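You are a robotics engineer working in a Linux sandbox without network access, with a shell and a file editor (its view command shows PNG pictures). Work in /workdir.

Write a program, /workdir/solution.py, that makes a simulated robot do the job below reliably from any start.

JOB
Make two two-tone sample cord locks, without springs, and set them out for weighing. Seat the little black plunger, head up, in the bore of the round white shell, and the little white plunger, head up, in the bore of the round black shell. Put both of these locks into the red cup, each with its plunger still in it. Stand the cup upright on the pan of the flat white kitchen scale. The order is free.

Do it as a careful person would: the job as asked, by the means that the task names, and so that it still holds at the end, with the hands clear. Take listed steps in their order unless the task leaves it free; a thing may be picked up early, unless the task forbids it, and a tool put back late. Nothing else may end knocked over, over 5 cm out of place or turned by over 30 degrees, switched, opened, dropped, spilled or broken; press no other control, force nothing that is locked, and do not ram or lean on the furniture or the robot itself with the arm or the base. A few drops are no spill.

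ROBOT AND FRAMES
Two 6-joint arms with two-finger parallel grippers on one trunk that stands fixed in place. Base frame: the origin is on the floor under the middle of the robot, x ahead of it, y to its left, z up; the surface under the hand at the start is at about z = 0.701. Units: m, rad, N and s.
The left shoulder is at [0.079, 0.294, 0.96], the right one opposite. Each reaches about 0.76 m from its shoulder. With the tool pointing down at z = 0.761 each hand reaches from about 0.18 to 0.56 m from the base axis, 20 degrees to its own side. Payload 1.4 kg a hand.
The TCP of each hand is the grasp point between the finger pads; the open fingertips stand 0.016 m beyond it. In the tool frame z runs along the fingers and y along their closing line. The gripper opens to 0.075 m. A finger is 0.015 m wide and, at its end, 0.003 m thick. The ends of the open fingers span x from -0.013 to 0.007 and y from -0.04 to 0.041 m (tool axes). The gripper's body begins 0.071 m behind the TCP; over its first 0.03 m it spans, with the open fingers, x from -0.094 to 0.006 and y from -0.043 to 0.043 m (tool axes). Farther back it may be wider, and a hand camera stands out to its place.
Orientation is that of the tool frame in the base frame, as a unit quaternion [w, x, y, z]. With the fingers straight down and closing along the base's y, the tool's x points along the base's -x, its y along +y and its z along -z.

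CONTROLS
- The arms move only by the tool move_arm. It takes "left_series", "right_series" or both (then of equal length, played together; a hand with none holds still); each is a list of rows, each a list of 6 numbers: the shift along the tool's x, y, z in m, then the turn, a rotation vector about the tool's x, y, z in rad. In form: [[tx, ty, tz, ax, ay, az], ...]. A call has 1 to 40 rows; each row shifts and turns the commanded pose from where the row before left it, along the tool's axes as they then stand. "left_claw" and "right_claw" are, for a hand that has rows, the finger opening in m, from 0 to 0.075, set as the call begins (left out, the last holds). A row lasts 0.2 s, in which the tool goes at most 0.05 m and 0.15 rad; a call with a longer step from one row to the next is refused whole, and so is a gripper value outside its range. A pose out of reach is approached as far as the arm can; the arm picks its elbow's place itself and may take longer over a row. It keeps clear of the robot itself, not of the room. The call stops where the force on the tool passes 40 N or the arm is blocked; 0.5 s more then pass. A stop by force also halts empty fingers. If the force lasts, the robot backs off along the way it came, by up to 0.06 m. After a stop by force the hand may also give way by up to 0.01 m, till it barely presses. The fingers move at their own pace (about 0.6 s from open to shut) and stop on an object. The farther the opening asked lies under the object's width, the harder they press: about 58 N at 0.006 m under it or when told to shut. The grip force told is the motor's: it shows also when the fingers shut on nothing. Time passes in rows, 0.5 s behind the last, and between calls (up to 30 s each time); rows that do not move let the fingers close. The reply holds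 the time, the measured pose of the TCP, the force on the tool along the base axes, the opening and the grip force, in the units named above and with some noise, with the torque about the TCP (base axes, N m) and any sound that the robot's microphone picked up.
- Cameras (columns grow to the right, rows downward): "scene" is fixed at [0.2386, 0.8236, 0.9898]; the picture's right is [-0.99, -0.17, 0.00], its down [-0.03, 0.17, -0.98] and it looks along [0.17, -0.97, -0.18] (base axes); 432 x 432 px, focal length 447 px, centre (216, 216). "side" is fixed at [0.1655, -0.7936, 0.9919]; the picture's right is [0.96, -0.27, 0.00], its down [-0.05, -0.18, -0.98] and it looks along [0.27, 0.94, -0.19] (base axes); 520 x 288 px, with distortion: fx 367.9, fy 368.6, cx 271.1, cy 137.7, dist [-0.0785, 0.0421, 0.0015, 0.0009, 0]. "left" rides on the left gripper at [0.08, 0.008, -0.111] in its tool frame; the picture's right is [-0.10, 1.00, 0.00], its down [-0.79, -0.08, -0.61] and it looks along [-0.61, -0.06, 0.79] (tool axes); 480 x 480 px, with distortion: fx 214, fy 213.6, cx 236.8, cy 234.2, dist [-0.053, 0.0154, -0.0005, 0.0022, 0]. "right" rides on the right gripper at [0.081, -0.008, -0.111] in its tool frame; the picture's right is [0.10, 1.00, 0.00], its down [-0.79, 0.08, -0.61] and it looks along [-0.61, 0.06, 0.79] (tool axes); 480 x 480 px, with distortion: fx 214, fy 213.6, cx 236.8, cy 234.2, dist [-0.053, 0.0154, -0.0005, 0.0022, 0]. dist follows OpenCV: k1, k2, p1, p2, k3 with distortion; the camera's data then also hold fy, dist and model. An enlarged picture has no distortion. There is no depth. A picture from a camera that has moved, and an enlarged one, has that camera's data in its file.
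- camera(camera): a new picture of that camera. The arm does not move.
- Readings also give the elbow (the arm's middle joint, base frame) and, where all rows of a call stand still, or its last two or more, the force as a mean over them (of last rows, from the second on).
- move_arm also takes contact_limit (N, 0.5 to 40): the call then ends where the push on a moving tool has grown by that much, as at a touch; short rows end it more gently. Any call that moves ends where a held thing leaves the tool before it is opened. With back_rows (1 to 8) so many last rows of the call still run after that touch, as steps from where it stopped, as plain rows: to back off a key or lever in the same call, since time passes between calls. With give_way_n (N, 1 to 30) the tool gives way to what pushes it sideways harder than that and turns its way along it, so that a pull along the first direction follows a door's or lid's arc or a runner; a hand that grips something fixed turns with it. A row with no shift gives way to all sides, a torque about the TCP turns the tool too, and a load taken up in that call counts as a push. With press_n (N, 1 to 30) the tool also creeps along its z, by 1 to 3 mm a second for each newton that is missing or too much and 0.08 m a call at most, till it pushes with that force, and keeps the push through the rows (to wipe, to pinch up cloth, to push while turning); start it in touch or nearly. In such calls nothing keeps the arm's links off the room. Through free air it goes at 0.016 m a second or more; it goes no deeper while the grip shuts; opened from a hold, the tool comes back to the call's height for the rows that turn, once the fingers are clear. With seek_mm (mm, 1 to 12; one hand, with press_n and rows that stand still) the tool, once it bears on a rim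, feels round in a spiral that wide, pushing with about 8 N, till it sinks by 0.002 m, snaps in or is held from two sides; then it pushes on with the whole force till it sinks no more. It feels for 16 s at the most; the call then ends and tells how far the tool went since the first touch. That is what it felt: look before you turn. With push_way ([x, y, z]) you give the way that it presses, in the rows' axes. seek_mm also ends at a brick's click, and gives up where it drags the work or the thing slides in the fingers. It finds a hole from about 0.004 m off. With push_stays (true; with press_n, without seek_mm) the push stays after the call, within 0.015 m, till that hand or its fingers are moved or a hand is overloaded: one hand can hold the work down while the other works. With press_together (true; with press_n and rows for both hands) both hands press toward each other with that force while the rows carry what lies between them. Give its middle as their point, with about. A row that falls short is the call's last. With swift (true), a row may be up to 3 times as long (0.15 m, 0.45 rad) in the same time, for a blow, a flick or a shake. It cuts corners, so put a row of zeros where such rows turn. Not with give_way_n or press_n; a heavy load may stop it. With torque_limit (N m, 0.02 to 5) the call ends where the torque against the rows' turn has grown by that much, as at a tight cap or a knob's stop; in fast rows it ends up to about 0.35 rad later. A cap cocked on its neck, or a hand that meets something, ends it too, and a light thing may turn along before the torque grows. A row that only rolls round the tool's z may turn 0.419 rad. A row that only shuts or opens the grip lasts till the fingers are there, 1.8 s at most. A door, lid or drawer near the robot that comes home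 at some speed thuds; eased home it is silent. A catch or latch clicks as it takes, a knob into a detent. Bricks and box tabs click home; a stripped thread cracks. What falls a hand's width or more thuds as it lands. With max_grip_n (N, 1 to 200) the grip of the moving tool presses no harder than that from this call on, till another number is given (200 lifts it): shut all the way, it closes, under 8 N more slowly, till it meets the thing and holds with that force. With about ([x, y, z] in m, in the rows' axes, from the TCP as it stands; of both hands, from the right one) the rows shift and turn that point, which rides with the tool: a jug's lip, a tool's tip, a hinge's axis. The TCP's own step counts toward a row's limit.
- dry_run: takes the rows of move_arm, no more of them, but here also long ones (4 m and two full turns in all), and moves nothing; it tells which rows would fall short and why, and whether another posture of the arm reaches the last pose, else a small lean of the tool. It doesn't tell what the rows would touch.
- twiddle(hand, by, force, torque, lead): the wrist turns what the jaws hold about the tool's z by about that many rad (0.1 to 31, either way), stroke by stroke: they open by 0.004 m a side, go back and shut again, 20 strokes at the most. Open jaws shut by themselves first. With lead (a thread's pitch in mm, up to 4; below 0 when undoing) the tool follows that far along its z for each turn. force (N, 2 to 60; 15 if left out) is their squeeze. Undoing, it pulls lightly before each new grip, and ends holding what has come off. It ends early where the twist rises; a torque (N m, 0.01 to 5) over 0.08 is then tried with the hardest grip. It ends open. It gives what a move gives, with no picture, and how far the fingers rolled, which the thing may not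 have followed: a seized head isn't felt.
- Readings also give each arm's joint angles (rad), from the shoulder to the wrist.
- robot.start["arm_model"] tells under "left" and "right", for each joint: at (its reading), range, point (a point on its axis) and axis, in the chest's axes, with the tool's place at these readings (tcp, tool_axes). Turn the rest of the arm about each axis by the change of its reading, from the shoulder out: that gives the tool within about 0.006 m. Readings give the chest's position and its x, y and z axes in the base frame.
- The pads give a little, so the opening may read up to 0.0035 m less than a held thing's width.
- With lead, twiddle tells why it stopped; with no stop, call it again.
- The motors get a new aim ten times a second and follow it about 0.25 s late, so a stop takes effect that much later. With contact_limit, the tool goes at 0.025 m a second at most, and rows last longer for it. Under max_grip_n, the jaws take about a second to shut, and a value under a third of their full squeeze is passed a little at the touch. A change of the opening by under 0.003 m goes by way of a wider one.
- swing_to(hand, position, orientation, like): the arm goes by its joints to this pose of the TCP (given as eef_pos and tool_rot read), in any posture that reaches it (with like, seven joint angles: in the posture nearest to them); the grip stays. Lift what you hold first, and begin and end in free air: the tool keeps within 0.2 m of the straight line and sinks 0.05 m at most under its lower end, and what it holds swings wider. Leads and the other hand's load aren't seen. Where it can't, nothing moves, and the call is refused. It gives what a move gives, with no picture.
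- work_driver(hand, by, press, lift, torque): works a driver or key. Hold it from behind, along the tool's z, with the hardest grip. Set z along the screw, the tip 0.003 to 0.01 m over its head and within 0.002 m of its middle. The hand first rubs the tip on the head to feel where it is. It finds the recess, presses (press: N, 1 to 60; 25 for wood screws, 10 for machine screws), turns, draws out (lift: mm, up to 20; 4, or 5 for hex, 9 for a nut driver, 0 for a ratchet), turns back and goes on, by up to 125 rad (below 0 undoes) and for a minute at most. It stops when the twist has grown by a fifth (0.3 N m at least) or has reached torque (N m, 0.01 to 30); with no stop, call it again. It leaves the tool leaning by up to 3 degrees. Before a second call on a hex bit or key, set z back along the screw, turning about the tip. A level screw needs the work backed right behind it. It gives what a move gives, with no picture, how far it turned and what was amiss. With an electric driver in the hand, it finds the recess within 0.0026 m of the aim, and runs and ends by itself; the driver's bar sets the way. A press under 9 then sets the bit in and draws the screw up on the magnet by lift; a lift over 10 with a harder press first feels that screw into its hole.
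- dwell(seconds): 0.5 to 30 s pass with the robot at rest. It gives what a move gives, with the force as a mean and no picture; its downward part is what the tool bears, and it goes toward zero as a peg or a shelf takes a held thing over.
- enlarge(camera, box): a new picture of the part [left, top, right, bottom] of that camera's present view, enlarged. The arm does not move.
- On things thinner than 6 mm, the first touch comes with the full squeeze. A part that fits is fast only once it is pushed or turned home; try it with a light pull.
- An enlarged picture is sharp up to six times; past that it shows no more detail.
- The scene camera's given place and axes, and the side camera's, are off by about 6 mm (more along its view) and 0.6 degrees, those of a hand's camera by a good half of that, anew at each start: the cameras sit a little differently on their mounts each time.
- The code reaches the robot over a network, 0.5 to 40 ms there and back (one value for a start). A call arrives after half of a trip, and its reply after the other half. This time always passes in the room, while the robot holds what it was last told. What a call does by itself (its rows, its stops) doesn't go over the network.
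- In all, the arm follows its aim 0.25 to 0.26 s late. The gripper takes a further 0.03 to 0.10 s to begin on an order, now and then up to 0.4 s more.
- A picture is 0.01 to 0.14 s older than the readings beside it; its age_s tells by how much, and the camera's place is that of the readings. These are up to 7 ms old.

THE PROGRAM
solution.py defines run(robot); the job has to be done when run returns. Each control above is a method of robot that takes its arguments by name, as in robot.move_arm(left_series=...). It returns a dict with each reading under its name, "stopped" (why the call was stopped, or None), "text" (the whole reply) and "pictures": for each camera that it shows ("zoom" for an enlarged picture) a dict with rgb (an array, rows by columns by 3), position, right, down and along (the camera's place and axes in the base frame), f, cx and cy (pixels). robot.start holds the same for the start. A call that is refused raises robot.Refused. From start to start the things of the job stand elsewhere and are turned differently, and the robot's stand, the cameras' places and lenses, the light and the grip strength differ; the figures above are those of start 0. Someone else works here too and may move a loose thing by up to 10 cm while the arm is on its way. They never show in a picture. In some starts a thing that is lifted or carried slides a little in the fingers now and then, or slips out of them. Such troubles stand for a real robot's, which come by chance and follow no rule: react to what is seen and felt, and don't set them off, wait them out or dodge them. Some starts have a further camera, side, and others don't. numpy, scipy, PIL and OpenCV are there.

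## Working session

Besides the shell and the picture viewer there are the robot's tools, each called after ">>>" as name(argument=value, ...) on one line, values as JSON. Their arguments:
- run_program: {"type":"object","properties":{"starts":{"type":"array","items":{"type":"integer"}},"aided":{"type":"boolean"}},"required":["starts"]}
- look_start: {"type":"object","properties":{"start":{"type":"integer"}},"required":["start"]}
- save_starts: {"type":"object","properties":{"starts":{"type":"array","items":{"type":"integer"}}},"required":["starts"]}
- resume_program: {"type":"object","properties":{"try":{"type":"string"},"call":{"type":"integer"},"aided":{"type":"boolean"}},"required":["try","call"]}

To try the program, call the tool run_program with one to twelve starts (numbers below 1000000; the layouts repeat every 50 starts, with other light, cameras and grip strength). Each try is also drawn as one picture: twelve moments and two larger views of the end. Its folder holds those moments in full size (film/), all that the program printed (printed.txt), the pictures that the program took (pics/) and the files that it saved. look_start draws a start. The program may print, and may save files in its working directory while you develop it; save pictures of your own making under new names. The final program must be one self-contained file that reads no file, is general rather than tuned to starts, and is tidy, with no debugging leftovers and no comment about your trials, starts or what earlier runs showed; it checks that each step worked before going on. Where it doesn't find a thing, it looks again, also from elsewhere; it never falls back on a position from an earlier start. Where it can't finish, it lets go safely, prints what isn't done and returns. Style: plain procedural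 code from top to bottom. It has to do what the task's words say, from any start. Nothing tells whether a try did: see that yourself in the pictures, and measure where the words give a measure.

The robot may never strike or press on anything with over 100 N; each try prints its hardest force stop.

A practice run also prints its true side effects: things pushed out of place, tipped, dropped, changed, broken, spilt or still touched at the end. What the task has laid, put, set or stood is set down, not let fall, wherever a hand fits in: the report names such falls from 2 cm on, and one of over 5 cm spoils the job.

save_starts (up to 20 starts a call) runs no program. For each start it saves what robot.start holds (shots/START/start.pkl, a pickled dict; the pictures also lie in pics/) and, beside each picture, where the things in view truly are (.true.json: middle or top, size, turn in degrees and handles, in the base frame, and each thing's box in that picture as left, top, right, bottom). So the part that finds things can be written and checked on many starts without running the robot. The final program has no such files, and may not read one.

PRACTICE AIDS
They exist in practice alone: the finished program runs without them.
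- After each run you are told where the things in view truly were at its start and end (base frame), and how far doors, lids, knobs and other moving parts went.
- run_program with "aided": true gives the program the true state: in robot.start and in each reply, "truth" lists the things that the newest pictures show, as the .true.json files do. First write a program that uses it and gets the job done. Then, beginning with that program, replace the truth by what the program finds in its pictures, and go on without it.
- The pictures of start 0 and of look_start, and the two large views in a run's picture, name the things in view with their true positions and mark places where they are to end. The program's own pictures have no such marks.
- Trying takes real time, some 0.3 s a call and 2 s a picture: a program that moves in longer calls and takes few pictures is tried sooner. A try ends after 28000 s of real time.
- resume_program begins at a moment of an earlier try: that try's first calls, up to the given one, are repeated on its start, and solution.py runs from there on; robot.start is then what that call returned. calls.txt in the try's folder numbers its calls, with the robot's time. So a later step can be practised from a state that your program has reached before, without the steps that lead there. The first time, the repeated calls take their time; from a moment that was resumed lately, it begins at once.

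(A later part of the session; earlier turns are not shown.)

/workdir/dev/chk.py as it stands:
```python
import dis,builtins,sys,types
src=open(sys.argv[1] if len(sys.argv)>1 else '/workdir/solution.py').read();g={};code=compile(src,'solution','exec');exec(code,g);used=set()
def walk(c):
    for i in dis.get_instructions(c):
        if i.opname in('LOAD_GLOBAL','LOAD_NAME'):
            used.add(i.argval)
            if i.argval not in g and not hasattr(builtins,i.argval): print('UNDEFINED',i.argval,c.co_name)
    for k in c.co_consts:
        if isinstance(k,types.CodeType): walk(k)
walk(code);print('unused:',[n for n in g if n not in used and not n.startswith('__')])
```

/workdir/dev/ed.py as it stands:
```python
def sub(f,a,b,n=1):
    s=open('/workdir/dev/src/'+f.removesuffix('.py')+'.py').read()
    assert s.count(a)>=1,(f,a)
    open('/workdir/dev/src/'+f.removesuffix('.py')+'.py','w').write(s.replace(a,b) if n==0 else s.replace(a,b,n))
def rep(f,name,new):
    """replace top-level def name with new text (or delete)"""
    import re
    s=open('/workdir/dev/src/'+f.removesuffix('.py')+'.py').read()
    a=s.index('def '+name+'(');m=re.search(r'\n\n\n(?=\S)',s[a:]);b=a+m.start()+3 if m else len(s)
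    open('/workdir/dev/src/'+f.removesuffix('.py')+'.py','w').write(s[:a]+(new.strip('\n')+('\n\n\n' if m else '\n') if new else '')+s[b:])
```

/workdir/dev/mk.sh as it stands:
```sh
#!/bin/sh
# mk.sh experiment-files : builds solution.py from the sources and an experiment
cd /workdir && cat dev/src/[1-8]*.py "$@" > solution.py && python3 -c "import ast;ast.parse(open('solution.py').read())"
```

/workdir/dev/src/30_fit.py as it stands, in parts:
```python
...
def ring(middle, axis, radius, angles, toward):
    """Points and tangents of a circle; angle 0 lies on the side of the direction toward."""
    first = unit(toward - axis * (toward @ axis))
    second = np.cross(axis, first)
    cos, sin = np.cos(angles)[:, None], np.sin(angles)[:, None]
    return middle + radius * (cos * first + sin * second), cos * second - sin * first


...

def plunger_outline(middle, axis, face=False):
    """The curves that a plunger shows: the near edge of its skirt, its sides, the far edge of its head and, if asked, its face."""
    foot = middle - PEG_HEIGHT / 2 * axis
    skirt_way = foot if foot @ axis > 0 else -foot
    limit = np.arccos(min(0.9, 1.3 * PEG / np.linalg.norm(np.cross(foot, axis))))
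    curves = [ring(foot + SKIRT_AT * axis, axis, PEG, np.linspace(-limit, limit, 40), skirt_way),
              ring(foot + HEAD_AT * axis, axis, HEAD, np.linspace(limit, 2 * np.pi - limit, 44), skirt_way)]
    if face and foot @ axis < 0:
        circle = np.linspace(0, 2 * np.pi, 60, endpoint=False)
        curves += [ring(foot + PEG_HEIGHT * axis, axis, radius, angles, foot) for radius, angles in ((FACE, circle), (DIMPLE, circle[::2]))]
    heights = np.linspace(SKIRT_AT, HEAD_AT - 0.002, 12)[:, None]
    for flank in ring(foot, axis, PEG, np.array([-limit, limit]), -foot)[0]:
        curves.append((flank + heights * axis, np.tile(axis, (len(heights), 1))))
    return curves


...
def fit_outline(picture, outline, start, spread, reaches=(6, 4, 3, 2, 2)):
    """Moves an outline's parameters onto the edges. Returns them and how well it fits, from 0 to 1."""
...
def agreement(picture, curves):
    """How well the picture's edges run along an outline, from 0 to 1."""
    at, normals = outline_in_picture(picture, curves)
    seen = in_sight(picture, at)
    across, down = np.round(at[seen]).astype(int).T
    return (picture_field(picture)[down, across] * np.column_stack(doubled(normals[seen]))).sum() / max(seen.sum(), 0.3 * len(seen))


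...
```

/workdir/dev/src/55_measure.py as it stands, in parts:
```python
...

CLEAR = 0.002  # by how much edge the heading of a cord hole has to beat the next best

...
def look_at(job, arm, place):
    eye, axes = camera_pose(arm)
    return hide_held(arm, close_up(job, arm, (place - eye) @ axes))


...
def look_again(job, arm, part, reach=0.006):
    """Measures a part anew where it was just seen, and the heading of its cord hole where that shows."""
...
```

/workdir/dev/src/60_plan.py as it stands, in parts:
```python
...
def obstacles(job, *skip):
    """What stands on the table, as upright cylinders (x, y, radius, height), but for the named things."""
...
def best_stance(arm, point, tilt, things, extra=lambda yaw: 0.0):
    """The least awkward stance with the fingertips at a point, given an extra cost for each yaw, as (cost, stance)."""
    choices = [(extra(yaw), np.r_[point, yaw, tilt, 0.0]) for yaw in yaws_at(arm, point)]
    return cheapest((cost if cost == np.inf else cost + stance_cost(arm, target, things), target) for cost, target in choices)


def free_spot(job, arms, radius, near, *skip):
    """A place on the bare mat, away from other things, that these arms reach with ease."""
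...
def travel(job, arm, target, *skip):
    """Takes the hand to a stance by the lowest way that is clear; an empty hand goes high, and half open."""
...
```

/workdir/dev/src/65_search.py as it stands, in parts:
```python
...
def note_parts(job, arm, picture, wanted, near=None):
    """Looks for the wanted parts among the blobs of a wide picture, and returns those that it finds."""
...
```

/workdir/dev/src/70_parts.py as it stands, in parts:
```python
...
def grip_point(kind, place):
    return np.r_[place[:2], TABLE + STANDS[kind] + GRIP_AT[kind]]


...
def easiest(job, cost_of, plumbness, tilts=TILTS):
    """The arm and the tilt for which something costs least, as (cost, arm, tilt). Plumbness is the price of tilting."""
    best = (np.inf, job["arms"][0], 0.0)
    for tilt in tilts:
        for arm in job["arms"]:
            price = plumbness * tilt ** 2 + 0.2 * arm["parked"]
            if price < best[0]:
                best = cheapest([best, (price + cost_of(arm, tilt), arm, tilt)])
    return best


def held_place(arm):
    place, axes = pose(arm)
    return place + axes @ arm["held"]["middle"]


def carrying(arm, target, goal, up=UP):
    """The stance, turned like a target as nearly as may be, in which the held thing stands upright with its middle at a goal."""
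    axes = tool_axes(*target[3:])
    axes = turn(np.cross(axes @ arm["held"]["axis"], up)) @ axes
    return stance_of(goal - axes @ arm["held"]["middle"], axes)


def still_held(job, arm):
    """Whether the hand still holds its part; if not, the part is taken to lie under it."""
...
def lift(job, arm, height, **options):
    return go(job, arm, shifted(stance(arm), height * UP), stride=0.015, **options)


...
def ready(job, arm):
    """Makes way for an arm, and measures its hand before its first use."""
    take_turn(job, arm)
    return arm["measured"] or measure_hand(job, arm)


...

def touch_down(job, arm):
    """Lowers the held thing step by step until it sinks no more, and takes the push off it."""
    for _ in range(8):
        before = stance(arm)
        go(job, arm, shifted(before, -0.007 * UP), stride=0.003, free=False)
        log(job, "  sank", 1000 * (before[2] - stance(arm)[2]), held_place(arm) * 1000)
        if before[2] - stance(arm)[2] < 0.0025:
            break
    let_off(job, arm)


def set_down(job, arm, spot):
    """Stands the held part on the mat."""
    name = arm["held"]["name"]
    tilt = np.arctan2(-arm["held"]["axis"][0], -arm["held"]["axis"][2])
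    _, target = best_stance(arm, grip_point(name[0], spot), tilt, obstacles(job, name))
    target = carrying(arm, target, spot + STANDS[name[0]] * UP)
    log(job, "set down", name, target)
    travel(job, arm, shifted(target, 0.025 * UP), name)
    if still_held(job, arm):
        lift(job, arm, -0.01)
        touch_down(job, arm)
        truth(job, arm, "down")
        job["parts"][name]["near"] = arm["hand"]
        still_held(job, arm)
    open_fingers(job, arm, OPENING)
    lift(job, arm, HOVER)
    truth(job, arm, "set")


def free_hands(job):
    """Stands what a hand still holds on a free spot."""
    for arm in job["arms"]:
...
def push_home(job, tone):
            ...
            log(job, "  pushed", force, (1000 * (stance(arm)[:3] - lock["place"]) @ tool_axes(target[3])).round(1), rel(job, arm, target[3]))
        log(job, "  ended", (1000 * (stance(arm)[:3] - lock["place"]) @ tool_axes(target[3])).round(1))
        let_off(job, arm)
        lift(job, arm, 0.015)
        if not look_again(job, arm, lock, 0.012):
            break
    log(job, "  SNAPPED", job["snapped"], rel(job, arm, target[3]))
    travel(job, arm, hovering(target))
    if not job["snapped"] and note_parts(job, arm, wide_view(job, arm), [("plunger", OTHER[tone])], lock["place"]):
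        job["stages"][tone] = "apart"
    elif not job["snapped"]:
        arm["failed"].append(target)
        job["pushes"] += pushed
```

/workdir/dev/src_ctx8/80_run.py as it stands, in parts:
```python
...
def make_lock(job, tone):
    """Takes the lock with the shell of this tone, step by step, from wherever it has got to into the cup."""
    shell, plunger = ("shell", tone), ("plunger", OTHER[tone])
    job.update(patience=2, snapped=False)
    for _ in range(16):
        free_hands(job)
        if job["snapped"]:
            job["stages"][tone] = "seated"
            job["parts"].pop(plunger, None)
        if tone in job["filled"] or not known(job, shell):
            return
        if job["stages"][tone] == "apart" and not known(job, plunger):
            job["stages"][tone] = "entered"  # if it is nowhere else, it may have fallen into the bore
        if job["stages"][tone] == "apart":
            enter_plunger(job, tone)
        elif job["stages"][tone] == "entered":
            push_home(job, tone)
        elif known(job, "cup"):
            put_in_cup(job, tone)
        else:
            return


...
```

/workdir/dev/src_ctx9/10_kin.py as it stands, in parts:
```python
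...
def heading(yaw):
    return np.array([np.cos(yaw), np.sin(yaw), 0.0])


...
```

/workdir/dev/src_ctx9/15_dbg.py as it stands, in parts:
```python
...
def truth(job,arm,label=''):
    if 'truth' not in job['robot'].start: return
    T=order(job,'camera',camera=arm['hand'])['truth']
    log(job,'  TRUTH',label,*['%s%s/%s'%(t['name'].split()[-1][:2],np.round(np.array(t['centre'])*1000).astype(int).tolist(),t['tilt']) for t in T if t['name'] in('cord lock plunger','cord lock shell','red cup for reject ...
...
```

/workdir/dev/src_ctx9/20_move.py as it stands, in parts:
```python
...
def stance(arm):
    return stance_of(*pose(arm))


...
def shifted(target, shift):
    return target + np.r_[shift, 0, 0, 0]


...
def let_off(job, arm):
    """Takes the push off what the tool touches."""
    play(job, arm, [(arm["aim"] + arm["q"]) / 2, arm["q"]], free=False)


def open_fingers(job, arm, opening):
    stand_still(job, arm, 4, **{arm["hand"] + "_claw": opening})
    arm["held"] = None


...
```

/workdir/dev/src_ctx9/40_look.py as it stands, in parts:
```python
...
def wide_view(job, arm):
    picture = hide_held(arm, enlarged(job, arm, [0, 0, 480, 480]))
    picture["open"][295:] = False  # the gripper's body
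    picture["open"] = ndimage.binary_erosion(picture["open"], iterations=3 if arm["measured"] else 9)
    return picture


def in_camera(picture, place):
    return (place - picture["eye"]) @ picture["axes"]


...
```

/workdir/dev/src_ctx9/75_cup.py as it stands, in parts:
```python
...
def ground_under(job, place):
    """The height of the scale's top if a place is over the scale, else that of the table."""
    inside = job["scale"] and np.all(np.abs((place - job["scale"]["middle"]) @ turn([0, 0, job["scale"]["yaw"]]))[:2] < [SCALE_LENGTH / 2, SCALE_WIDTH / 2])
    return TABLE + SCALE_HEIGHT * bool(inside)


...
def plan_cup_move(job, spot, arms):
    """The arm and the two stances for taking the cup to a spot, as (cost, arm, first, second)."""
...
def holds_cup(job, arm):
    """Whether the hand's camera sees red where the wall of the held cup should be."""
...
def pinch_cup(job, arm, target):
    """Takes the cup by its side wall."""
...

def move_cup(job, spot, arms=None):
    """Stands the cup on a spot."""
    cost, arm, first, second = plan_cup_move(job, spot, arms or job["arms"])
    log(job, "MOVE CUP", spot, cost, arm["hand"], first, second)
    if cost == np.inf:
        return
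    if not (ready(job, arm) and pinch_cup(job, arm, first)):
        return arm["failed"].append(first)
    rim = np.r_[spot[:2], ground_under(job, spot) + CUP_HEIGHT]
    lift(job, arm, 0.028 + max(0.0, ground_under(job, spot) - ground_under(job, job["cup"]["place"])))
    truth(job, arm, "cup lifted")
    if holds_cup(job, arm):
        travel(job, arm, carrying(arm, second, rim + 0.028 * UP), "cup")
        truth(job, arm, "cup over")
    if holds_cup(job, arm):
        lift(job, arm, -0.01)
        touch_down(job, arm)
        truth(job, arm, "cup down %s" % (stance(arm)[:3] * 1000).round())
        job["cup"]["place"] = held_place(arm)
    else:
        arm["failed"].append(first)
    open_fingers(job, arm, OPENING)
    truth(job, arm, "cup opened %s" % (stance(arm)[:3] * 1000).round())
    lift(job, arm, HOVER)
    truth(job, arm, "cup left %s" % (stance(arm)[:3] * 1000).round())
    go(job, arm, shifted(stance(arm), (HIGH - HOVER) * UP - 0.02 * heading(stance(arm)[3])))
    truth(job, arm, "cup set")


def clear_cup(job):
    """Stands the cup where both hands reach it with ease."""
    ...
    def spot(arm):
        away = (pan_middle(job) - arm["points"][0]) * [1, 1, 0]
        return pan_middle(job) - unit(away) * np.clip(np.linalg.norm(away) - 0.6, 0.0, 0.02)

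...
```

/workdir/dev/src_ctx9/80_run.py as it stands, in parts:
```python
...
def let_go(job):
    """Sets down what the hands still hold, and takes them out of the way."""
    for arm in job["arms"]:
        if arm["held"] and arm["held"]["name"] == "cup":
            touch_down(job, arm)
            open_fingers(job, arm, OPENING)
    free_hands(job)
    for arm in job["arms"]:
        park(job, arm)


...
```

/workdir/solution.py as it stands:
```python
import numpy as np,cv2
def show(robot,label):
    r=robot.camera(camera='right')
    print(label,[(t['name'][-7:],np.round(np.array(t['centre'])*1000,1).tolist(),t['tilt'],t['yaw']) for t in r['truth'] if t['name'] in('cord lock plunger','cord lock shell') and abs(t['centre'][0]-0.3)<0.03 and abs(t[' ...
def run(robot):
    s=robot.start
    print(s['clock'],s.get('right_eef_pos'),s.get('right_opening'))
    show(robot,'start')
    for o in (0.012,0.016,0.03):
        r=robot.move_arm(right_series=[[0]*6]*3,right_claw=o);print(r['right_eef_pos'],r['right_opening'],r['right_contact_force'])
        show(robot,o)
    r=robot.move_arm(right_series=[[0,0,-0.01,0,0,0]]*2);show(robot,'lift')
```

```bash
cd /workdir && cp -r dev/src dev/src_ctx10 && cat > /tmp/e1.py <<'EOF'
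exec(open('/workdir/dev/ed.py').read())
rep('70_parts','touch_down','''
def touch_down(job, arm):
    """Lowers the held thing step by step until it sinks no more, takes the push off it, and tells whether it met the ground."""
    for _ in range(7):
        before = stance(arm)
        go(job, arm, shifted(before, -0.007 * UP), stride=0.003, free=False)
        log(job, "  sank", 1000 * (before[2] - stance(arm)[2]), held_place(arm) * 1000)
        if before[2] - stance(arm)[2] < 0.0025:
            let_off(job, arm)
            return True
    return False
''')
rep('70_parts','set_down','''
def set_down(job, arm, spot):
    """Stands the held part on the mat. Where it meets no ground, the hand keeps it."""
    name = arm["held"]["name"]
    tilt = np.arctan2(-arm["held"]["axis"][0], -arm["held"]["axis"][2])
    _, target = best_stance(arm, grip_point(name[0], spot), tilt, obstacles(job, name))
    target = carrying(arm, target, spot + STANDS[name[0]] * UP)
    log(job, "set down", name, target)
    travel(job, arm, shifted(target, 0.025 * UP), name)
    if still_held(job, arm):
        lift(job, arm, -0.01)
        if not touch_down(job, arm):
            job["bare"] &= np.linalg.norm(GRID - spot[:2], axis=2) > 0.06
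            return lift(job, arm, HIGH)
        truth(job, arm, "down")
        job["parts"][name]["near"] = arm["hand"]
        still_held(job, arm)
    open_fingers(job, arm, OPENING)
    lift(job, arm, HOVER)
    truth(job, arm, "set")
''')
sub('70_parts','''    for arm in job["arms"]:
        if still_held(job, arm):
            set_down''','''    for arm in 3 * job["arms"]:
        if still_held(job, arm):
            set_down''')
sub('70_parts','''    if not job["snapped"] and note_parts(job, arm, wide_view(job, arm), [("plunger", OTHER[tone])], lock["place"]):
        job["stages"][tone] = "apart"
    elif not job["snapped"]:
        arm["failed"].append(target)
        job["pushes"] += pushed
''','''    if job["snapped"]:
        return
    arm["failed"].append(target)
    if look_again(job, arm, lock, 0.012) and head_shows(look_at(job, arm, lock["place"]), lock):
        job["pushes"] += pushed
    else:
        job["stages"][tone] = "apart"
        note_parts(job, arm, wide_view(job, arm), [("plunger", OTHER[tone])], lock["place"])
''')
sub('30_fit','''def plunger_outline(''','''def face_outline(top, axis):
    """The edge of a plunger's top face and that of its dimple."""
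    circle = np.linspace(0, 2 * np.pi, 60, endpoint=False)
    return [ring(top, axis, FACE, circle, top), ring(top, axis, DIMPLE, circle[::2], top)]


def plunger_outline(''')
sub('30_fit','''        circle = np.linspace(0, 2 * np.pi, 60, endpoint=False)
        curves += [ring(foot + PEG_HEIGHT * axis, axis, radius, angles, foot) for radius, angles in ((FACE, circle), (DIMPLE, circle[::2]))]
''','''        curves += face_outline(foot + PEG_HEIGHT * axis, axis)
''')
sub('55_measure','''CLEAR = 0.002''','''def head_shows(picture, shell):
    """Whether a plunger's head shows level over a shell's bore."""
    outline = lambda shift: face_outline(in_camera(picture, shell["place"] + shift), UP @ picture["axes"])
    likeliest = max(np.arange(0.008, 0.0195, 0.0003), key=lambda height: agreement(picture, outline(height * UP)))
    fits = [fit_outline(picture, outline, height * UP, [0.0002, 0.0002, 0.002], (4, 3, 2)) for height in (likeliest, 0.0096, 0.0146)]
    log(JOB[0], "  head", [(round(1000 * fit[0][2], 1), round(float(fit[1]), 2)) for fit in fits])
    return max(share for _, share in fits) > 0.37


CLEAR = 0.002''')
EOF
python3 /tmp/e1.py; grep -n "touch_down" dev/src/*.py
```

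```text
dev/src/70_parts.py:180:def touch_down(job, arm):
dev/src/70_parts.py:202:        if not touch_down(job, arm):
dev/src/75_cup.py:179:        touch_down(job, arm)
dev/src/80_run.py:75:            touch_down(job, arm)
```

```bash
cd /workdir && cat > /tmp/e2.py <<'EOF'
exec(open('/workdir/dev/ed.py').read())
rep('75_cup','move_cup','''
def move_cup(job, spot, arms=None):
    """Stands the cup on a spot or, if it meets no ground there, back where it stood."""
    cost, arm, first, second = plan_cup_move(job, spot, arms or job["arms"])
    log(job, "MOVE CUP", spot, cost, arm["hand"], first, second)
    if cost == np.inf:
        return
    if not (ready(job, arm) and pinch_cup(job, arm, first)):
        return arm["failed"].append(first)
    origin = job["cup"]["place"]
    lift(job, arm, 0.028 + max(0.0, ground_under(job, spot) - ground_under(job, origin)))
    truth(job, arm, "cup lifted")
    for target, place in ((second, spot), (first, origin)):
        if holds_cup(job, arm):
            travel(job, arm, carrying(arm, target, np.r_[place[:2], ground_under(job, place) + CUP_HEIGHT + 0.028]), "cup")
            truth(job, arm, "cup over")
        if not holds_cup(job, arm):
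            arm["failed"].append(first)
            break
        if touch_down(job, arm):
            break
    truth(job, arm, "cup down %s" % (stance(arm)[:3] * 1000).round())
    job["cup"]["place"] = held_place(arm)
    open_fingers(job, arm, OPENING)
    truth(job, arm, "cup opened %s" % (stance(arm)[:3] * 1000).round())
    lift(job, arm, HOVER)
    truth(job, arm, "cup left %s" % (stance(arm)[:3] * 1000).round())
    go(job, arm, shifted(stance(arm), (HIGH - HOVER) * UP - 0.02 * heading(stance(arm)[3])))
    truth(job, arm, "cup set")
''')
rep('70_parts','touch_down','''
def touch_down(job, arm):
    """Lowers the held thing step by step until it sinks no more. Where it meets no ground, it is lifted again."""
    lift(job, arm, -0.01)
    for _ in range(7):
        before = stance(arm)
        go(job, arm, shifted(before, -0.007 * UP), stride=0.003, free=False)
        log(job, "  sank", 1000 * (before[2] - stance(arm)[2]), held_place(arm) * 1000)
        if before[2] - stance(arm)[2] < 0.0025:
            let_off(job, arm)
            return True
    job["bare"] &= np.linalg.norm(GRID - held_place(arm)[:2], axis=2) > 0.06
    lift(job, arm, 0.06)
    return False
''')
sub('70_parts','''        lift(job, arm, -0.01)
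        if not touch_down(job, arm):
            job["bare"] &= np.linalg.norm(GRID - spot[:2], axis=2) > 0.06
            return lift(job, arm, HIGH)
''','''        if not touch_down(job, arm):
            return
''')
sub('80_run','''        if arm["held"] and arm["held"]["name"] == "cup":
            touch_down(job, arm)
            open_fingers(job, arm, OPENING)
''','''        if arm["held"] and arm["held"]["name"] == "cup":
            touch_down(job, arm)
            open_fingers(job, arm, OPENING)
''')
EOF
python3 /tmp/e2.py; dev/mk.sh dev/none.py; python3 dev/chk.py; grep -h "sank" runs/050*/log.txt | head -40 | cut -c1-80
```

```text
unused: ['time', 'run']
 83.1 #38   sank 7.835 [378.66 120.24 715.45]
 84.2 #38   sank 7.225 [376.22 120.95 708.22]
 85.4 #38   sank 1.232 [380.21 118.49 707.01]
211.9 #71   sank 4.736 [460.21  68.29 778.3 ]
213.0 #71   sank 3.193 [462.78  68.42 774.87]
214.1 #71   sank 4.352 [465.23  67.22 770.38]
215.3 #71   sank 2.861 [468.1   65.9  767.31]
216.4 #71   sank 1.341 [471.62  65.09 765.72]
297.5 #86   sank 6.661 [418.8  240.07 716.02]
298.6 #86   sank 6.244 [418.99 240.28 709.78]
299.8 #86   sank 5.353 [418.91 239.05 704.42]
300.9 #86   sank 6.350 [417.65 239.52 698.08]
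302.0 #86   sank 6.795 [416.66 239.86 691.28]
303.1 #86   sank 7.005 [416.34 239.94 684.28]
304.3 #86   sank 6.883 [415.91 240.55 677.4 ]
305.4 #86   sank 6.350 [416.02 240.89 671.05]
524.5 #176   sank 7.299 [ 616.18 -254.54  793.1 ]
525.7 #176   sank 7.516 [ 613.59 -254.24  785.6 ]
526.8 #176   sank 4.754 [ 612.72 -253.93  780.91]
527.9 #176   sank 0.351 [ 615.79 -253.02  780.84]
278.4 #107   sank 6.597 [371.86 -51.84 779.89]
279.5 #107   sank 6.111 [371.54 -51.71 773.75]
280.6 #107   sank 6.142 [371.95 -52.18 767.61]
281.8 #107   sank 0.459 [371.89 -52.24 767.15]
366.6 #124   sank 6.773 [686.13  60.99 791.93]
367.7 #124   sank 4.024 [686.89  60.65 787.94]
368.8 #124   sank 3.790 [687.02  60.46 784.16]
370.0 #124   sank 0.086 [689.66  59.63 784.19]
312.3 #109   sank 5.747 [642.97 164.29 796.87]
313.5 #109   sank 6.371 [643.22 164.38 790.5 ]
314.6 #109   sank 2.178 [646.01 164.03 788.44]
 85.3 #29   sank 9.100 [337.02  32.33 714.88]
 86.4 #29   sank 1.290 [338.81  30.39 713.59]
299.2 #79   sank 8.952 [337.81  32.4  718.11]
300.4 #79   sank 6.427 [338.41  32.7  711.68]
301.5 #79   sank 0.374 [338.79  32.85 711.31]
419.9 #109   sank 5.169 [443.32  21.03 779.12]
421.1 #109   sank 7.456 [442.87  20.32 771.69]
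422.2 #109   sank 5.716 [442.19  20.18 765.94]
423.4 #109   sank 0.128 [443.54  21.34 765.82]
```

```bash
cd /workdir && cat > /tmp/e3.py <<'EOF'
exec(open('/workdir/dev/ed.py').read())
sub('80_run','''            touch_down(job, arm)
''','''            spot = free_spot(job, [arm], CUP, held_place(arm), "cup")
            travel(job, arm, carrying(arm, stance(arm), spot + (CUP_HEIGHT + 0.028) * UP), "cup")
            touch_down(job, arm)
''')
EOF
python3 /tmp/e3.py; dev/mk.sh dev/none.py; python3 dev/chk.py
```

```text
unused: ['time', 'run']
```

>>> run_program(starts=[122,42,128,177,181,45,46,47,48,49])

```text
start 122: the program ran to its end; ended at 433 s after 270 calls; force stops 0; side effects: none; picture: runs/052_start122/film.png
truly, at the start (base frame, m): cord lock plunger middle [0.262, -0.199, 0.709], turned 111.0 degrees; shell bore top [0.191, 0.052, 0.702], turned 39.0 degrees; cord lock plunger middle [0.23, -0.115, 0.709], turned 74.0 degrees; shell bore top [0.239, -0.045, 0.702], turned -111.0 degrees; cord lock shell middle [0.239, -0.045, 0.709], turned -111.0 degrees; red cup for rejects middle [0.414, 0.091, 0.734], turned -5.0 degrees; cord lock shell middle [0.191, 0.052, 0.709], turned 39.0 degrees; kitchen scale pan top [0.608, 0.06, 0.719], turned -90.0 degrees; cord lock middle [0.408, 0.229, 0.718], turned 20.0 degrees; captive push button middle [0.409, 0.25, 0.724], slid to -0.0 (shut 0.0, open 0.003); cord lock middle [0.423, 0.209, 0.718], turned -3.0 degrees; cord lock middle [0.409, 0.25, 0.717], turned -157.0 degrees; cord lock middle [0.441, 0.209, 0.718], turned -14.0 degrees; cord lock middle [0.413, 0.276, 0.718], turned 151.0 degrees; cord lock middle [0.439, 0.248, 0.718], turned 122.0 degrees; cord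 lock middle [0.432, 0.274, 0.718], turned 180.0 degrees
truly, at the end (base frame, m): cord lock plunger middle [0.597, 0.056, 0.733], turned -152.0 degrees; shell bore top [0.597, 0.056, 0.724], turned 27.0 degrees; cord lock plunger middle [0.61, 0.076, 0.733], turned 48.0 degrees; shell bore top [0.61, 0.076, 0.724], turned -136.0 degrees; cord lock shell middle [0.61, 0.076, 0.731], turned -136.0 degrees; red cup for rejects middle [0.603, 0.064, 0.752], turned -16.0 degrees; cord lock shell middle [0.597, 0.056, 0.731], turned 27.0 degrees; kitchen scale pan top [0.608, 0.06, 0.719], turned -90.0 degrees; cord lock middle [0.427, 0.298, 0.718], turned -66.0 degrees; cord lock middle [0.413, 0.276, 0.718], turned 151.0 degrees; captive push button middle [0.409, 0.25, 0.724], slid to -0.0 (shut 0.0, open 0.003); captive push button middle [0.45, 0.283, 0.724], slid to -0.0 (shut 0.0, open 0.003); cord lock middle [0.432, 0.274, 0.718], turned 180.0 degrees; cord lock middle [0.461, 0.306, 0.718], turned -26.0 degrees; cord lock middle [0.409, 0.25, 0.717], turned -157.0 degrees; cord lock middle [0.45, 0.283, 0.717], turned 16.0 degrees
truly, parts that move: captive push button slides from 0 (shut) to 3 (open) mm: -0 at the start, -0 to -0 on the way, -0 at the end; kitchen scale tare button slides from 0 (shut) to 2 (open) mm: -0 at the start, -0 to -0 on the way, -0 at the end

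start 42: the program ran to its end; ended at 643 s after 396 calls; force stops 0; side effects: none; picture: runs/052_start42/film.png
truly, at the start (base frame, m): cord lock plunger middle [0.201, -0.002, 0.709], turned -33.0 degrees; shell bore top [0.287, 0.227, 0.702], turned 44.0 degrees; cord lock plunger middle [0.331, -0.147, 0.709], turned -132.0 degrees; shell bore top [0.288, 0.028, 0.702], turned 22.0 degrees; cord lock shell middle [0.288, 0.028, 0.709], turned 22.0 degrees; red cup for rejects middle [0.364, 0.099, 0.734], turned -180.0 degrees; cord lock shell middle [0.287, 0.227, 0.709], turned 44.0 degrees; kitchen scale pan top [0.608, 0.06, 0.719], turned -90.0 degrees; captive push button middle [0.409, 0.25, 0.724], slid to -0.0 (shut 0.0, open 0.003); cord lock middle [0.408, 0.229, 0.718], turned 20.0 degrees; cord lock middle [0.409, 0.25, 0.717], turned -157.0 degrees; cord lock middle [0.413, 0.276, 0.718], turned 151.0 degrees; cord lock middle [0.423, 0.209, 0.718], turned -3.0 degrees; captive push button middle [0.422, 0.217, 0.716], slid to -0.0 (shut 0.0, open 0.003); cord lock middle [0.427, 0.298, 0.718], turned -66.0 degrees; cord lock middle [0.432, 0.274, 0.718], turned 180.0 degrees
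truly, at the end (base frame, m): cord lock plunger middle [0.603, 0.067, 0.733], turned -99.0 degrees; shell bore top [0.603, 0.067, 0.724], turned 84.0 degrees; cord lock plunger middle [0.622, 0.054, 0.733], turned 141.0 degrees; shell bore top [0.622, 0.054, 0.724], turned -29.0 degrees; cord lock shell middle [0.622, 0.054, 0.731], turned -29.0 degrees; red cup for rejects middle [0.61, 0.062, 0.752], turned 175.0 degrees; cord lock shell middle [0.603, 0.067, 0.731], turned 84.0 degrees; kitchen scale pan top [0.608, 0.06, 0.719], turned -90.0 degrees; cord lock middle [0.427, 0.298, 0.718], turned -66.0 degrees; cord lock middle [0.413, 0.276, 0.718], turned 151.0 degrees; captive push button middle [0.409, 0.25, 0.724], slid to -0.0 (shut 0.0, open 0.003); cord lock middle [0.432, 0.274, 0.718], turned 180.0 degrees; cord lock middle [0.461, 0.306, 0.718], turned -26.0 degrees; cord lock middle [0.409, 0.25, 0.717], turned -157.0 degrees; cord lock middle [0.45, 0.283, 0.717], turned 16.0 degrees; cord lock middle [0.408, 0.229, 0.718], turned 20.0 degrees
truly, parts that move: captive push button slides from 0 (shut) to 3 (open) mm: -0 at the start, -0 to -0 on the way, -0 at the end; kitchen scale tare button slides from 0 (shut) to 2 (open) mm: -0 at the start, -0 to -0 on the way, -0 at the end

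start 128: the program ran to its end; ended at 521 s after 335 calls; force stops 0; side effects: none; picture: runs/052_start128/film.png
truly, at the start (base frame, m): cord lock plunger middle [0.393, -0.076, 0.709], turned -178.0 degrees; shell bore top [0.261, 0.009, 0.702], turned -101.0 degrees; cord lock plunger middle [0.211, -0.165, 0.709], turned -44.0 degrees; shell bore top [0.324, 0.172, 0.702], turned -32.0 degrees; cord lock shell middle [0.324, 0.172, 0.709], turned -32.0 degrees; red cup for rejects middle [0.46, 0.09, 0.734], turned -90.0 degrees; cord lock shell middle [0.261, 0.009, 0.709], turned -101.0 degrees; kitchen scale pan top [0.658, 0.06, 0.719], turned -90.0 degrees; cord lock middle [0.458, 0.229, 0.718], turned 20.0 degrees; cord lock middle [0.473, 0.209, 0.718], turned -3.0 degrees; captive push button middle [0.459, 0.25, 0.724], slid to -0.0 (shut 0.0, open 0.003); cord lock middle [0.459, 0.25, 0.717], turned -157.0 degrees; cord lock middle [0.491, 0.209, 0.718], turned -14.0 degrees; cord lock middle [0.463, 0.276, 0.718], turned 151.0 degrees; cord lock middle [0.489, 0.248, 0.718], turned 122.0 degrees; cord lock middle [0.482, 0.274, 0.718], turned 180.0 degrees
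truly, at the end (base frame, m): cord lock plunger middle [0.632, 0.068, 0.733], turned -52.0 degrees; shell bore top [0.632, 0.068, 0.724], turned -51.0 degrees; cord lock plunger middle [0.657, 0.063, 0.733], turned -19.0 degrees; shell bore top [0.657, 0.063, 0.724], turned -21.0 degrees; cord lock shell middle [0.657, 0.063, 0.731], turned -21.0 degrees; red cup for rejects middle [0.639, 0.065, 0.752], turned -87.0 degrees; cord lock shell middle [0.632, 0.068, 0.731], turned -51.0 degrees; kitchen scale pan top [0.658, 0.06, 0.719], turned -90.0 degrees; cord lock middle [0.477, 0.298, 0.718], turned -66.0 degrees; cord lock middle [0.463, 0.276, 0.718], turned 151.0 degrees; cord lock middle [0.459, 0.25, 0.717], turned -157.0 degrees; cord lock middle [0.482, 0.274, 0.718], turned 180.0 degrees; cord lock middle [0.458, 0.229, 0.718], turned 20.0 degrees; cord lock middle [0.511, 0.306, 0.718], turned -26.0 degrees; cord lock middle [0.5, 0.283, 0.717], turned 16.0 degrees; cord lock middle [0.489, 0.248, 0.718], turned 122.0 degrees
truly, parts that move: captive push button slides from 0 (shut) to 3 (open) mm: -0 at the start, -0 to -0 on the way, -0 at the end; kitchen scale tare button slides from 0 (shut) to 2 (open) mm: -0 at the start, -0 to -0 on the way, -0 at the end

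start 177: the program ran to its end; ended at 591 s after 374 calls; force stops 0; side effects: none; picture: runs/052_start177/film.png
truly, at the start (base frame, m): cord lock plunger middle [0.521, 0.161, 0.709], turned -60.0 degrees; shell bore top [0.59, 0.117, 0.702], turned 47.0 degrees; cord lock plunger middle [0.471, 0.176, 0.709], turned -91.0 degrees; shell bore top [0.567, 0.031, 0.702], turned 177.0 degrees; cord lock shell middle [0.567, 0.031, 0.709], turned 177.0 degrees; red cup for rejects middle [0.64, -0.06, 0.734], turned 180.0 degrees; cord lock shell middle [0.59, 0.117, 0.709], turned 47.0 degrees; kitchen scale pan top [0.61, -0.258, 0.719], turned 180.0 degrees; plastic box middle [0.35, -0.141, 0.74], turned -147.0 degrees; bowl of soapy water middle [0.138, -0.225, 0.725], turned 180.0 degrees; kitchen scale tare button middle [0.555, -0.154, 0.72], slid to -0.0 (shut 0.0, open 0.002); kitchen scale middle [0.61, -0.24, 0.71], turned 180.0 degrees; cord lock middle [0.311, -0.467, 0.713], turned 55.0 degrees; yellow tray for finished locks middle [0.26, -0.49, 0.717], turned 178.0 degrees
truly, at the end (base frame, m): cord lock plunger middle [0.602, -0.261, 0.733], turned 174.0 degrees; shell bore top [0.602, -0.261, 0.724], turned -12.0 degrees; cord lock plunger middle [0.621, -0.278, 0.733], turned 168.0 degrees; shell bore top [0.621, -0.278, 0.724], turned 168.0 degrees; cord lock shell middle [0.621, -0.278, 0.731], turned 168.0 degrees; red cup for rejects middle [0.606, -0.264, 0.752], turned 133.0 degrees; cord lock shell middle [0.602, -0.261, 0.731], turned -12.0 degrees; kitchen scale pan top [0.61, -0.258, 0.719], turned 180.0 degrees; captive push button middle [0.285, -0.457, 0.712], slid to -0.0 (shut 0.0, open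 0.003); cord lock middle [0.283, -0.464, 0.713], turned -145.0 degrees; cord lock middle [0.311, -0.467, 0.713], turned 55.0 degrees; cord lock middle [0.246, -0.468, 0.713], turned 128.0 degrees; captive push button middle [0.245, -0.476, 0.712], slid to -0.0 (shut 0.0, open 0.003); yellow tray for finished locks middle [0.26, -0.49, 0.717], turned 178.0 degrees; captive push button middle [0.278, -0.502, 0.712], slid to -0.0 (shut 0.0, open 0.003); captive push button middle [0.201, -0.455, 0.712], slid to -0.0 (shut 0.0, open 0.003)
truly, parts that move: kitchen scale tare button slides from 0 (shut) to 2 (open) mm: -0 at the start, -0 to -0 on the way, -0 at the end; captive push button slides from 0 (shut) to 3 (open) mm: -0 at the start, -0 to -0 on the way, -0 at the end

start 181: the program ran to its end; ended at 901 s after 582 calls; force stops 0; side effects: none; picture: runs/052_start181/film.png
truly, at the start (base frame, m): cord lock plunger middle [0.424, -0.047, 0.709], turned 123.0 degrees; shell bore top [0.626, 0.027, 0.702], turned 13.0 degrees; cord lock plunger middle [0.478, -0.024, 0.709], turned 24.0 degrees; shell bore top [0.633, 0.138, 0.702], turned 175.0 degrees; cord lock shell middle [0.633, 0.138, 0.709], turned 175.0 degrees; red cup for rejects middle [0.59, -0.11, 0.734], turned 180.0 degrees; cord lock shell middle [0.626, 0.027, 0.709], turned 13.0 degrees; kitchen scale pan top [0.56, -0.308, 0.719], turned 180.0 degrees; plastic box middle [0.3, -0.191, 0.74], turned -147.0 degrees; kitchen scale tare button middle [0.505, -0.204, 0.72], slid to -0.0 (shut 0.0, open 0.002); bowl of soapy water middle [0.088, -0.275, 0.725], turned 180.0 degrees; kitchen scale middle [0.56, -0.29, 0.71], turned 180.0 degrees; captive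 push button middle [0.235, -0.507, 0.712], slid to -0.0 (shut 0.0, open 0.003); cord lock middle [0.261, -0.517, 0.713], turned 55.0 degrees; cord lock middle [0.233, -0.514, 0.713], turned -145.0 degrees; cord lock middle [0.196, -0.518, 0.713], turned 128.0 degrees
truly, at the end (base frame, m): cord lock plunger middle [0.337, 0.029, 0.709], turned 140.0 degrees; shell bore top [0.626, 0.027, 0.702], turned 13.0 degrees; cord lock plunger middle [0.431, 0.108, 0.711], turned 162.0 degrees; shell bore top [0.431, 0.108, 0.702], turned 163.0 degrees; cord lock shell middle [0.431, 0.108, 0.709], turned 163.0 degrees; red cup for rejects middle [0.591, -0.111, 0.734], turned -178.0 degrees; cord lock shell middle [0.626, 0.027, 0.709], turned 13.0 degrees; kitchen scale pan top [0.56, -0.308, 0.719], turned 180.0 degrees; plastic box middle [0.3, -0.191, 0.74], turned -147.0 degrees; kitchen scale tare button middle [0.505, -0.204, 0.72], slid to -0.0 (shut 0.0, open 0.002); bowl of soapy water middle [0.088, -0.275, 0.725], turned 180.0 degrees; kitchen scale middle [0.56, -0.29, 0.71], turned 180.0 degrees; drawcord middle [0.52, -0.45, 0.702]; yellow tray for finished locks middle [0.21, -0.54, 0.717], turned 178.0 degrees; drawcord middle [0.55, -0.428, 0.702]; white spring tray middle [0.385, -0.55, 0.707], turned -175.0 degrees
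truly, parts that move: kitchen scale tare button slides from 0 (shut) to 2 (open) mm: -0 at the start, -0 to -0 on the way, -0 at the end; captive push button slides from 0 (shut) to 3 (open) mm: -0 at the start, -0 to -0 on the way, -0 at the end
CAP

start 45: the program ran to its end; ended at 315 s after 233 calls; force stops 0; side effects: none; picture: runs/052_start45/film.png
truly, at the start (base frame, m): cord lock plunger middle [0.318, 0.099, 0.709], turned 96.0 degrees; shell bore top [0.241, 0.2, 0.702], turned -85.0 degrees; cord lock plunger middle [0.225, -0.063, 0.709], turned 120.0 degrees; shell bore top [0.296, 0.184, 0.702], turned 22.0 degrees; cord lock shell middle [0.296, 0.184, 0.709], turned 22.0 degrees; red cup for rejects middle [0.46, 0.14, 0.734], turned -90.0 degrees; cord lock shell middle [0.241, 0.2, 0.709], turned -85.0 degrees; kitchen scale pan top [0.658, 0.11, 0.719], turned -90.0 degrees; captive push button middle [0.459, 0.3, 0.724], slid to -0.0 (shut 0.0, open 0.003); cord lock middle [0.458, 0.279, 0.718], turned 20.0 degrees; cord lock middle [0.459, 0.3, 0.717], turned -157.0 degrees; cord lock middle [0.463, 0.326, 0.718], turned 151.0 degrees; cord lock middle [0.473, 0.259, 0.718], turned -3.0 degrees; cord lock middle [0.482, 0.324, 0.718], turned 180.0 degrees; cord lock middle [0.477, 0.348, 0.718], turned -66.0 degrees; captive push button middle [0.493, 0.303, 0.722], slid to -0.0 (shut 0.0, open 0.003)
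truly, at the end (base frame, m): cord lock plunger middle [0.637, 0.113, 0.733], turned 151.0 degrees; shell bore top [0.637, 0.113, 0.724], turned -33.0 degrees; cord lock plunger middle [0.661, 0.104, 0.733], turned -118.0 degrees; shell bore top [0.661, 0.104, 0.724], turned 64.0 degrees; cord lock shell middle [0.661, 0.104, 0.731], turned 64.0 degrees; red cup for rejects middle [0.645, 0.109, 0.752], turned -94.0 degrees; cord lock shell middle [0.637, 0.113, 0.731], turned -33.0 degrees; kitchen scale pan top [0.658, 0.11, 0.719], turned -90.0 degrees; captive push button middle [0.459, 0.3, 0.724], slid to -0.0 (shut 0.0, open 0.003); cord lock middle [0.463, 0.326, 0.718], turned 151.0 degrees; cord lock middle [0.477, 0.348, 0.718], turned -66.0 degrees; cord lock middle [0.459, 0.3, 0.717], turned -157.0 degrees; cord lock middle [0.482, 0.324, 0.718], turned 180.0 degrees; cord lock middle [0.458, 0.279, 0.718], turned 20.0 degrees; captive push button middle [0.5, 0.333, 0.724], slid to -0.0 (shut 0.0, open 0.003); captive push button middle [0.493, 0.303, 0.722], slid to -0.0 (shut 0.0, open 0.003)
truly, parts that move: captive push button slides from 0 (shut) to 3 (open) mm: -0 at the start, -0 to -0 on the way, -0 at the end; kitchen scale tare button slides from 0 (shut) to 2 (open) mm: -0 at the start, -0 to -0 on the way, -0 at the end

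start 46: the program ran to its end; ended at 446 s after 326 calls; force stops 0; side effects: none; picture: runs/052_start46/film.png
truly, at the start (base frame, m): cord lock plunger middle [0.43, 0.05, 0.709], turned -69.0 degrees; shell bore top [0.382, 0.129, 0.702], turned -176.0 degrees; cord lock plunger middle [0.388, -0.047, 0.709], turned 150.0 degrees; shell bore top [0.335, 0.088, 0.702], turned -70.0 degrees; cord lock shell middle [0.335, 0.088, 0.709], turned -70.0 degrees; red cup for rejects middle [0.489, 0.147, 0.734], turned 4.0 degrees; cord lock shell middle [0.382, 0.129, 0.709], turned -176.0 degrees; kitchen scale pan top [0.708, 0.11, 0.719], turned -90.0 degrees; cord lock middle [0.508, 0.279, 0.718], turned 20.0 degrees; captive push button middle [0.509, 0.3, 0.724], slid to -0.0 (shut 0.0, open 0.003); cord lock middle [0.523, 0.259, 0.718], turned -3.0 degrees; cord lock middle [0.509, 0.3, 0.717], turned -157.0 degrees; cord lock middle [0.541, 0.259, 0.718], turned -14.0 degrees; cord lock middle [0.513, 0.326, 0.718], turned 151.0 degrees; captive push button middle [0.543, 0.266, 0.716], slid to -0.0 (shut 0.0, open 0.003); cord lock middle [0.539, 0.298, 0.718], turned 122.0 degrees
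truly, at the end (base frame, m): cord lock plunger middle [0.688, 0.118, 0.733], turned 55.0 degrees; shell bore top [0.688, 0.118, 0.724], turned -127.0 degrees; cord lock plunger middle [0.709, 0.11, 0.733], turned 138.0 degrees; shell bore top [0.709, 0.11, 0.724], turned -39.0 degrees; cord lock shell middle [0.709, 0.11, 0.731], turned -39.0 degrees; red cup for rejects middle [0.695, 0.113, 0.752], turned 5.0 degrees; cord lock shell middle [0.688, 0.118, 0.731], turned -127.0 degrees; kitchen scale pan top [0.708, 0.11, 0.719], turned -90.0 degrees; captive push button middle [0.509, 0.3, 0.724], slid to -0.0 (shut 0.0, open 0.003); cord lock middle [0.513, 0.326, 0.718], turned 151.0 degrees; cord lock middle [0.509, 0.3, 0.717], turned -157.0 degrees; cord lock middle [0.527, 0.348, 0.718], turned -66.0 degrees; cord lock middle [0.508, 0.279, 0.718], turned 20.0 degrees; cord lock middle [0.532, 0.324, 0.718], turned 180.0 degrees; captive push button middle [0.55, 0.333, 0.724], slid to -0.0 (shut 0.0, open 0.003); captive push button middle [0.543, 0.303, 0.722], slid to -0.0 (shut 0.0, open 0.003)
truly, parts that move: captive push button slides from 0 (shut) to 3 (open) mm: -0 at the start, -0 to -0 on the way, -0 at the end; kitchen scale tare button slides from 0 (shut) to 2 (open) mm: -0 at the start, -0 to -0 on the way, -0 at the end

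start 47: the program ran to its end; ended at 467 s after 297 calls; force stops 0; side effects: none; picture: runs/052_start47/film.png
truly, at the start (base frame, m): cord lock plunger middle [0.399, -0.051, 0.709], turned -44.0 degrees; shell bore top [0.284, 0.165, 0.702], turned 85.0 degrees; cord lock plunger middle [0.432, -0.066, 0.709], turned 27.0 degrees; shell bore top [0.41, 0.22, 0.702], turned -91.0 degrees; cord lock shell middle [0.41, 0.22, 0.709], turned -91.0 degrees; red cup for rejects middle [0.51, 0.19, 0.734], turned -90.0 degrees; cord lock shell middle [0.284, 0.165, 0.709], turned 85.0 degrees; kitchen scale pan top [0.708, 0.16, 0.719], turned -90.0 degrees; cord lock middle [0.508, 0.329, 0.718], turned 20.0 degrees; cord lock middle [0.523, 0.309, 0.718], turned -3.0 degrees; cord lock middle [0.509, 0.35, 0.717], turned -157.0 degrees; cord lock middle [0.513, 0.376, 0.718], turned 151.0 degrees; cord lock middle [0.541, 0.309, 0.718], turned -14.0 degrees; cord lock middle [0.539, 0.348, 0.718], turned 122.0 degrees; cord lock middle [0.532, 0.374, 0.718], turned 180.0 degrees; cord lock middle [0.527, 0.398, 0.718], turned -66.0 degrees
truly, at the end (base frame, m): cord lock plunger middle [0.683, 0.166, 0.733], turned -1.0 degrees; shell bore top [0.683, 0.166, 0.724], turned -174.0 degrees; cord lock plunger middle [0.703, 0.181, 0.733], turned 128.0 degrees; shell bore top [0.703, 0.181, 0.724], turned -47.0 degrees; cord lock shell middle [0.703, 0.181, 0.731], turned -47.0 degrees; red cup for rejects middle [0.69, 0.17, 0.752], turned -109.0 degrees; cord lock shell middle [0.683, 0.166, 0.731], turned -174.0 degrees; kitchen scale pan top [0.708, 0.16, 0.719], turned -90.0 degrees; cord lock middle [0.513, 0.376, 0.718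], turned 151.0 degrees; cord lock middle [0.509, 0.35, 0.717], turned -157.0 degrees; cord lock middle [0.508, 0.329, 0.718], turned 20.0 degrees; cord lock middle [0.527, 0.398, 0.718], turned -66.0 degrees; cord lock middle [0.532, 0.374, 0.718], turned 180.0 degrees; cord lock middle [0.523, 0.309, 0.718], turned -3.0 degrees; cord lock middle [0.539, 0.348, 0.718], turned 122.0 degrees; cord lock middle [0.55, 0.383, 0.717], turned 16.0 degrees
truly, parts that move: captive push button slides from 0 (shut) to 3 (open) mm: -0 at the start, -0 to -0 on the way, -0 at the end; kitchen scale tare button slides from 0 (shut) to 2 (open) mm: -0 at the start, -0 to -0 on the way, -0 at the end

start 48: the program ran to its end; ended at 437 s after 281 calls; force stops 0; side effects: none; picture: runs/052_start48/film.png
truly, at the start (base frame, m): cord lock plunger middle [0.33, -0.148, 0.709], turned -86.0 degrees; shell bore top [0.354, 0.099, 0.702], turned 8.0 degrees; cord lock plunger middle [0.392, -0.042, 0.709], turned 30.0 degrees; shell bore top [0.267, 0.216, 0.702], turned 80.0 degrees; cord lock shell middle [0.267, 0.216, 0.709], turned 80.0 degrees; red cup for rejects middle [0.46, 0.14, 0.734], turned -90.0 degrees; cord lock shell middle [0.354, 0.099, 0.709], turned 8.0 degrees; kitchen scale pan top [0.658, 0.11, 0.719], turned -90.0 degrees; cord lock middle [0.458, 0.279, 0.718], turned 20.0 degrees; captive push button middle [0.459, 0.3, 0.724], slid to -0.0 (shut 0.0, open 0.003); cord lock middle [0.473, 0.259, 0.718], turned -3.0 degrees; cord lock middle [0.459, 0.3, 0.717], turned -157.0 degrees; cord lock middle [0.491, 0.259, 0.718], turned -14.0 degrees; plastic box middle [0.541, -0.15, 0.74], turned -57.0 degrees; cord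 lock middle [0.463, 0.326, 0.718], turned 151.0 degrees; cord lock middle [0.489, 0.298, 0.718], turned 122.0 degrees
truly, at the end (base frame, m): cord lock plunger middle [0.625, 0.124, 0.733], turned -135.0 degrees; shell bore top [0.625, 0.124, 0.724], turned 55.0 degrees; cord lock plunger middle [0.648, 0.12, 0.733], turned 152.0 degrees; shell bore top [0.648, 0.12, 0.724], turned 151.0 degrees; cord lock shell middle [0.648, 0.12, 0.731], turned 151.0 degrees; red cup for rejects middle [0.633, 0.124, 0.752], turned -88.0 degrees; cord lock shell middle [0.625, 0.124, 0.731], turned 55.0 degrees; kitchen scale pan top [0.658, 0.11, 0.719], turned -90.0 degrees; captive push button middle [0.459, 0.3, 0.724], slid to -0.0 (shut 0.0, open 0.003); cord lock middle [0.463, 0.326, 0.718], turned 151.0 degrees; cord lock middle [0.477, 0.348, 0.718], turned -66.0 degrees; cord lock middle [0.459, 0.3, 0.717], turned -157.0 degrees; cord lock middle [0.458, 0.279, 0.718], turned 20.0 degrees; cord lock middle [0.482, 0.324, 0.718], turned 180.0 degrees; captive push button middle [0.5, 0.333, 0.724], slid to -0.0 (shut 0.0, open 0.003); captive push button middle [0.493, 0.303, 0.722], slid to -0.0 (shut 0.0, open 0.003)
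truly, parts that move: captive push button slides from 0 (shut) to 3 (open) mm: -0 at the start, -0 to -0 on the way, -0 at the end; kitchen scale tare button slides from 0 (shut) to 2 (open) mm: -0 at the start, -0 to -0 on the way, -0 at the end

start 49: the program ran to its end; ended at 401 s after 274 calls; force stops 0; side effects: none; picture: runs/052_start49/film.png
truly, at the start (base frame, m): cord lock plunger middle [0.249, -0.083, 0.709], turned 52.0 degrees; shell bore top [0.259, 0.231, 0.702], turned -3.0 degrees; cord lock plunger middle [0.329, -0.083, 0.709], turned -16.0 degrees; shell bore top [0.254, -0.011, 0.702], turned 89.0 degrees; cord lock shell middle [0.254, -0.011, 0.709], turned 89.0 degrees; red cup for rejects middle [0.34, 0.213, 0.734], turned 46.0 degrees; cord lock shell middle [0.259, 0.231, 0.709], turned -3.0 degrees; kitchen scale pan top [0.658, 0.11, 0.719], turned -90.0 degrees; captive push button middle [0.459, 0.3, 0.724], slid to -0.0 (shut 0.0, open 0.003); cord lock middle [0.458, 0.279, 0.718], turned 20.0 degrees; cord lock middle [0.459, 0.3, 0.717], turned -157.0 degrees; cord lock middle [0.473, 0.259, 0.718], turned -3.0 degrees; cord lock middle [0.463, 0.326, 0.718], turned 151.0 degrees; captive push button middle [0.472, 0.267, 0.716], slid to -0.0 (shut 0.0, open 0.003); cord lock middle [0.482, 0.324, 0.718], turned 180.0 degrees; cord lock middle [0.491, 0.259, 0.718], turned -14.0 degrees
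truly, at the end (base frame, m): cord lock plunger middle [0.64, 0.125, 0.733], turned 21.0 degrees; shell bore top [0.64, 0.125, 0.724], turned 20.0 degrees; cord lock plunger middle [0.659, 0.108, 0.733], turned 137.0 degrees; shell bore top [0.659, 0.108, 0.724], turned 139.0 degrees; cord lock shell middle [0.659, 0.108, 0.731], turned 139.0 degrees; red cup for rejects middle [0.646, 0.12, 0.752], turned -22.0 degrees; cord lock shell middle [0.64, 0.125, 0.731], turned 20.0 degrees; kitchen scale pan top [0.658, 0.11, 0.719], turned -90.0 degrees; captive push button middle [0.459, 0.3, 0.724], slid to -0.0 (shut 0.0, open 0.003); cord lock middle [0.463, 0.326, 0.718], turned 151.0 degrees; cord lock middle [0.477, 0.348, 0.718], turned -66.0 degrees; cord lock middle [0.459, 0.3, 0.717], turned -157.0 degrees; captive push button middle [0.483, 0.353, 0.716], slid to -0.0 (shut 0.0, open 0.003); captive push button middle [0.48, 0.331, 0.716], slid to -0.0 (shut 0.0, open 0.003); cord lock middle [0.482, 0.324, 0.718], turned 180.0 degrees; cord lock middle [0.458, 0.279, 0.718], turned 20.0 degrees
truly, parts that move: captive push button slides from 0 (shut) to 3 (open) mm: -0 at the start, -0 to -0 on the way, -0 at the end; kitchen scale tare button slides from 0 (shut) to 2 (open) mm: -0 at the start, -0 to -0 on the way, -0 at the end
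```

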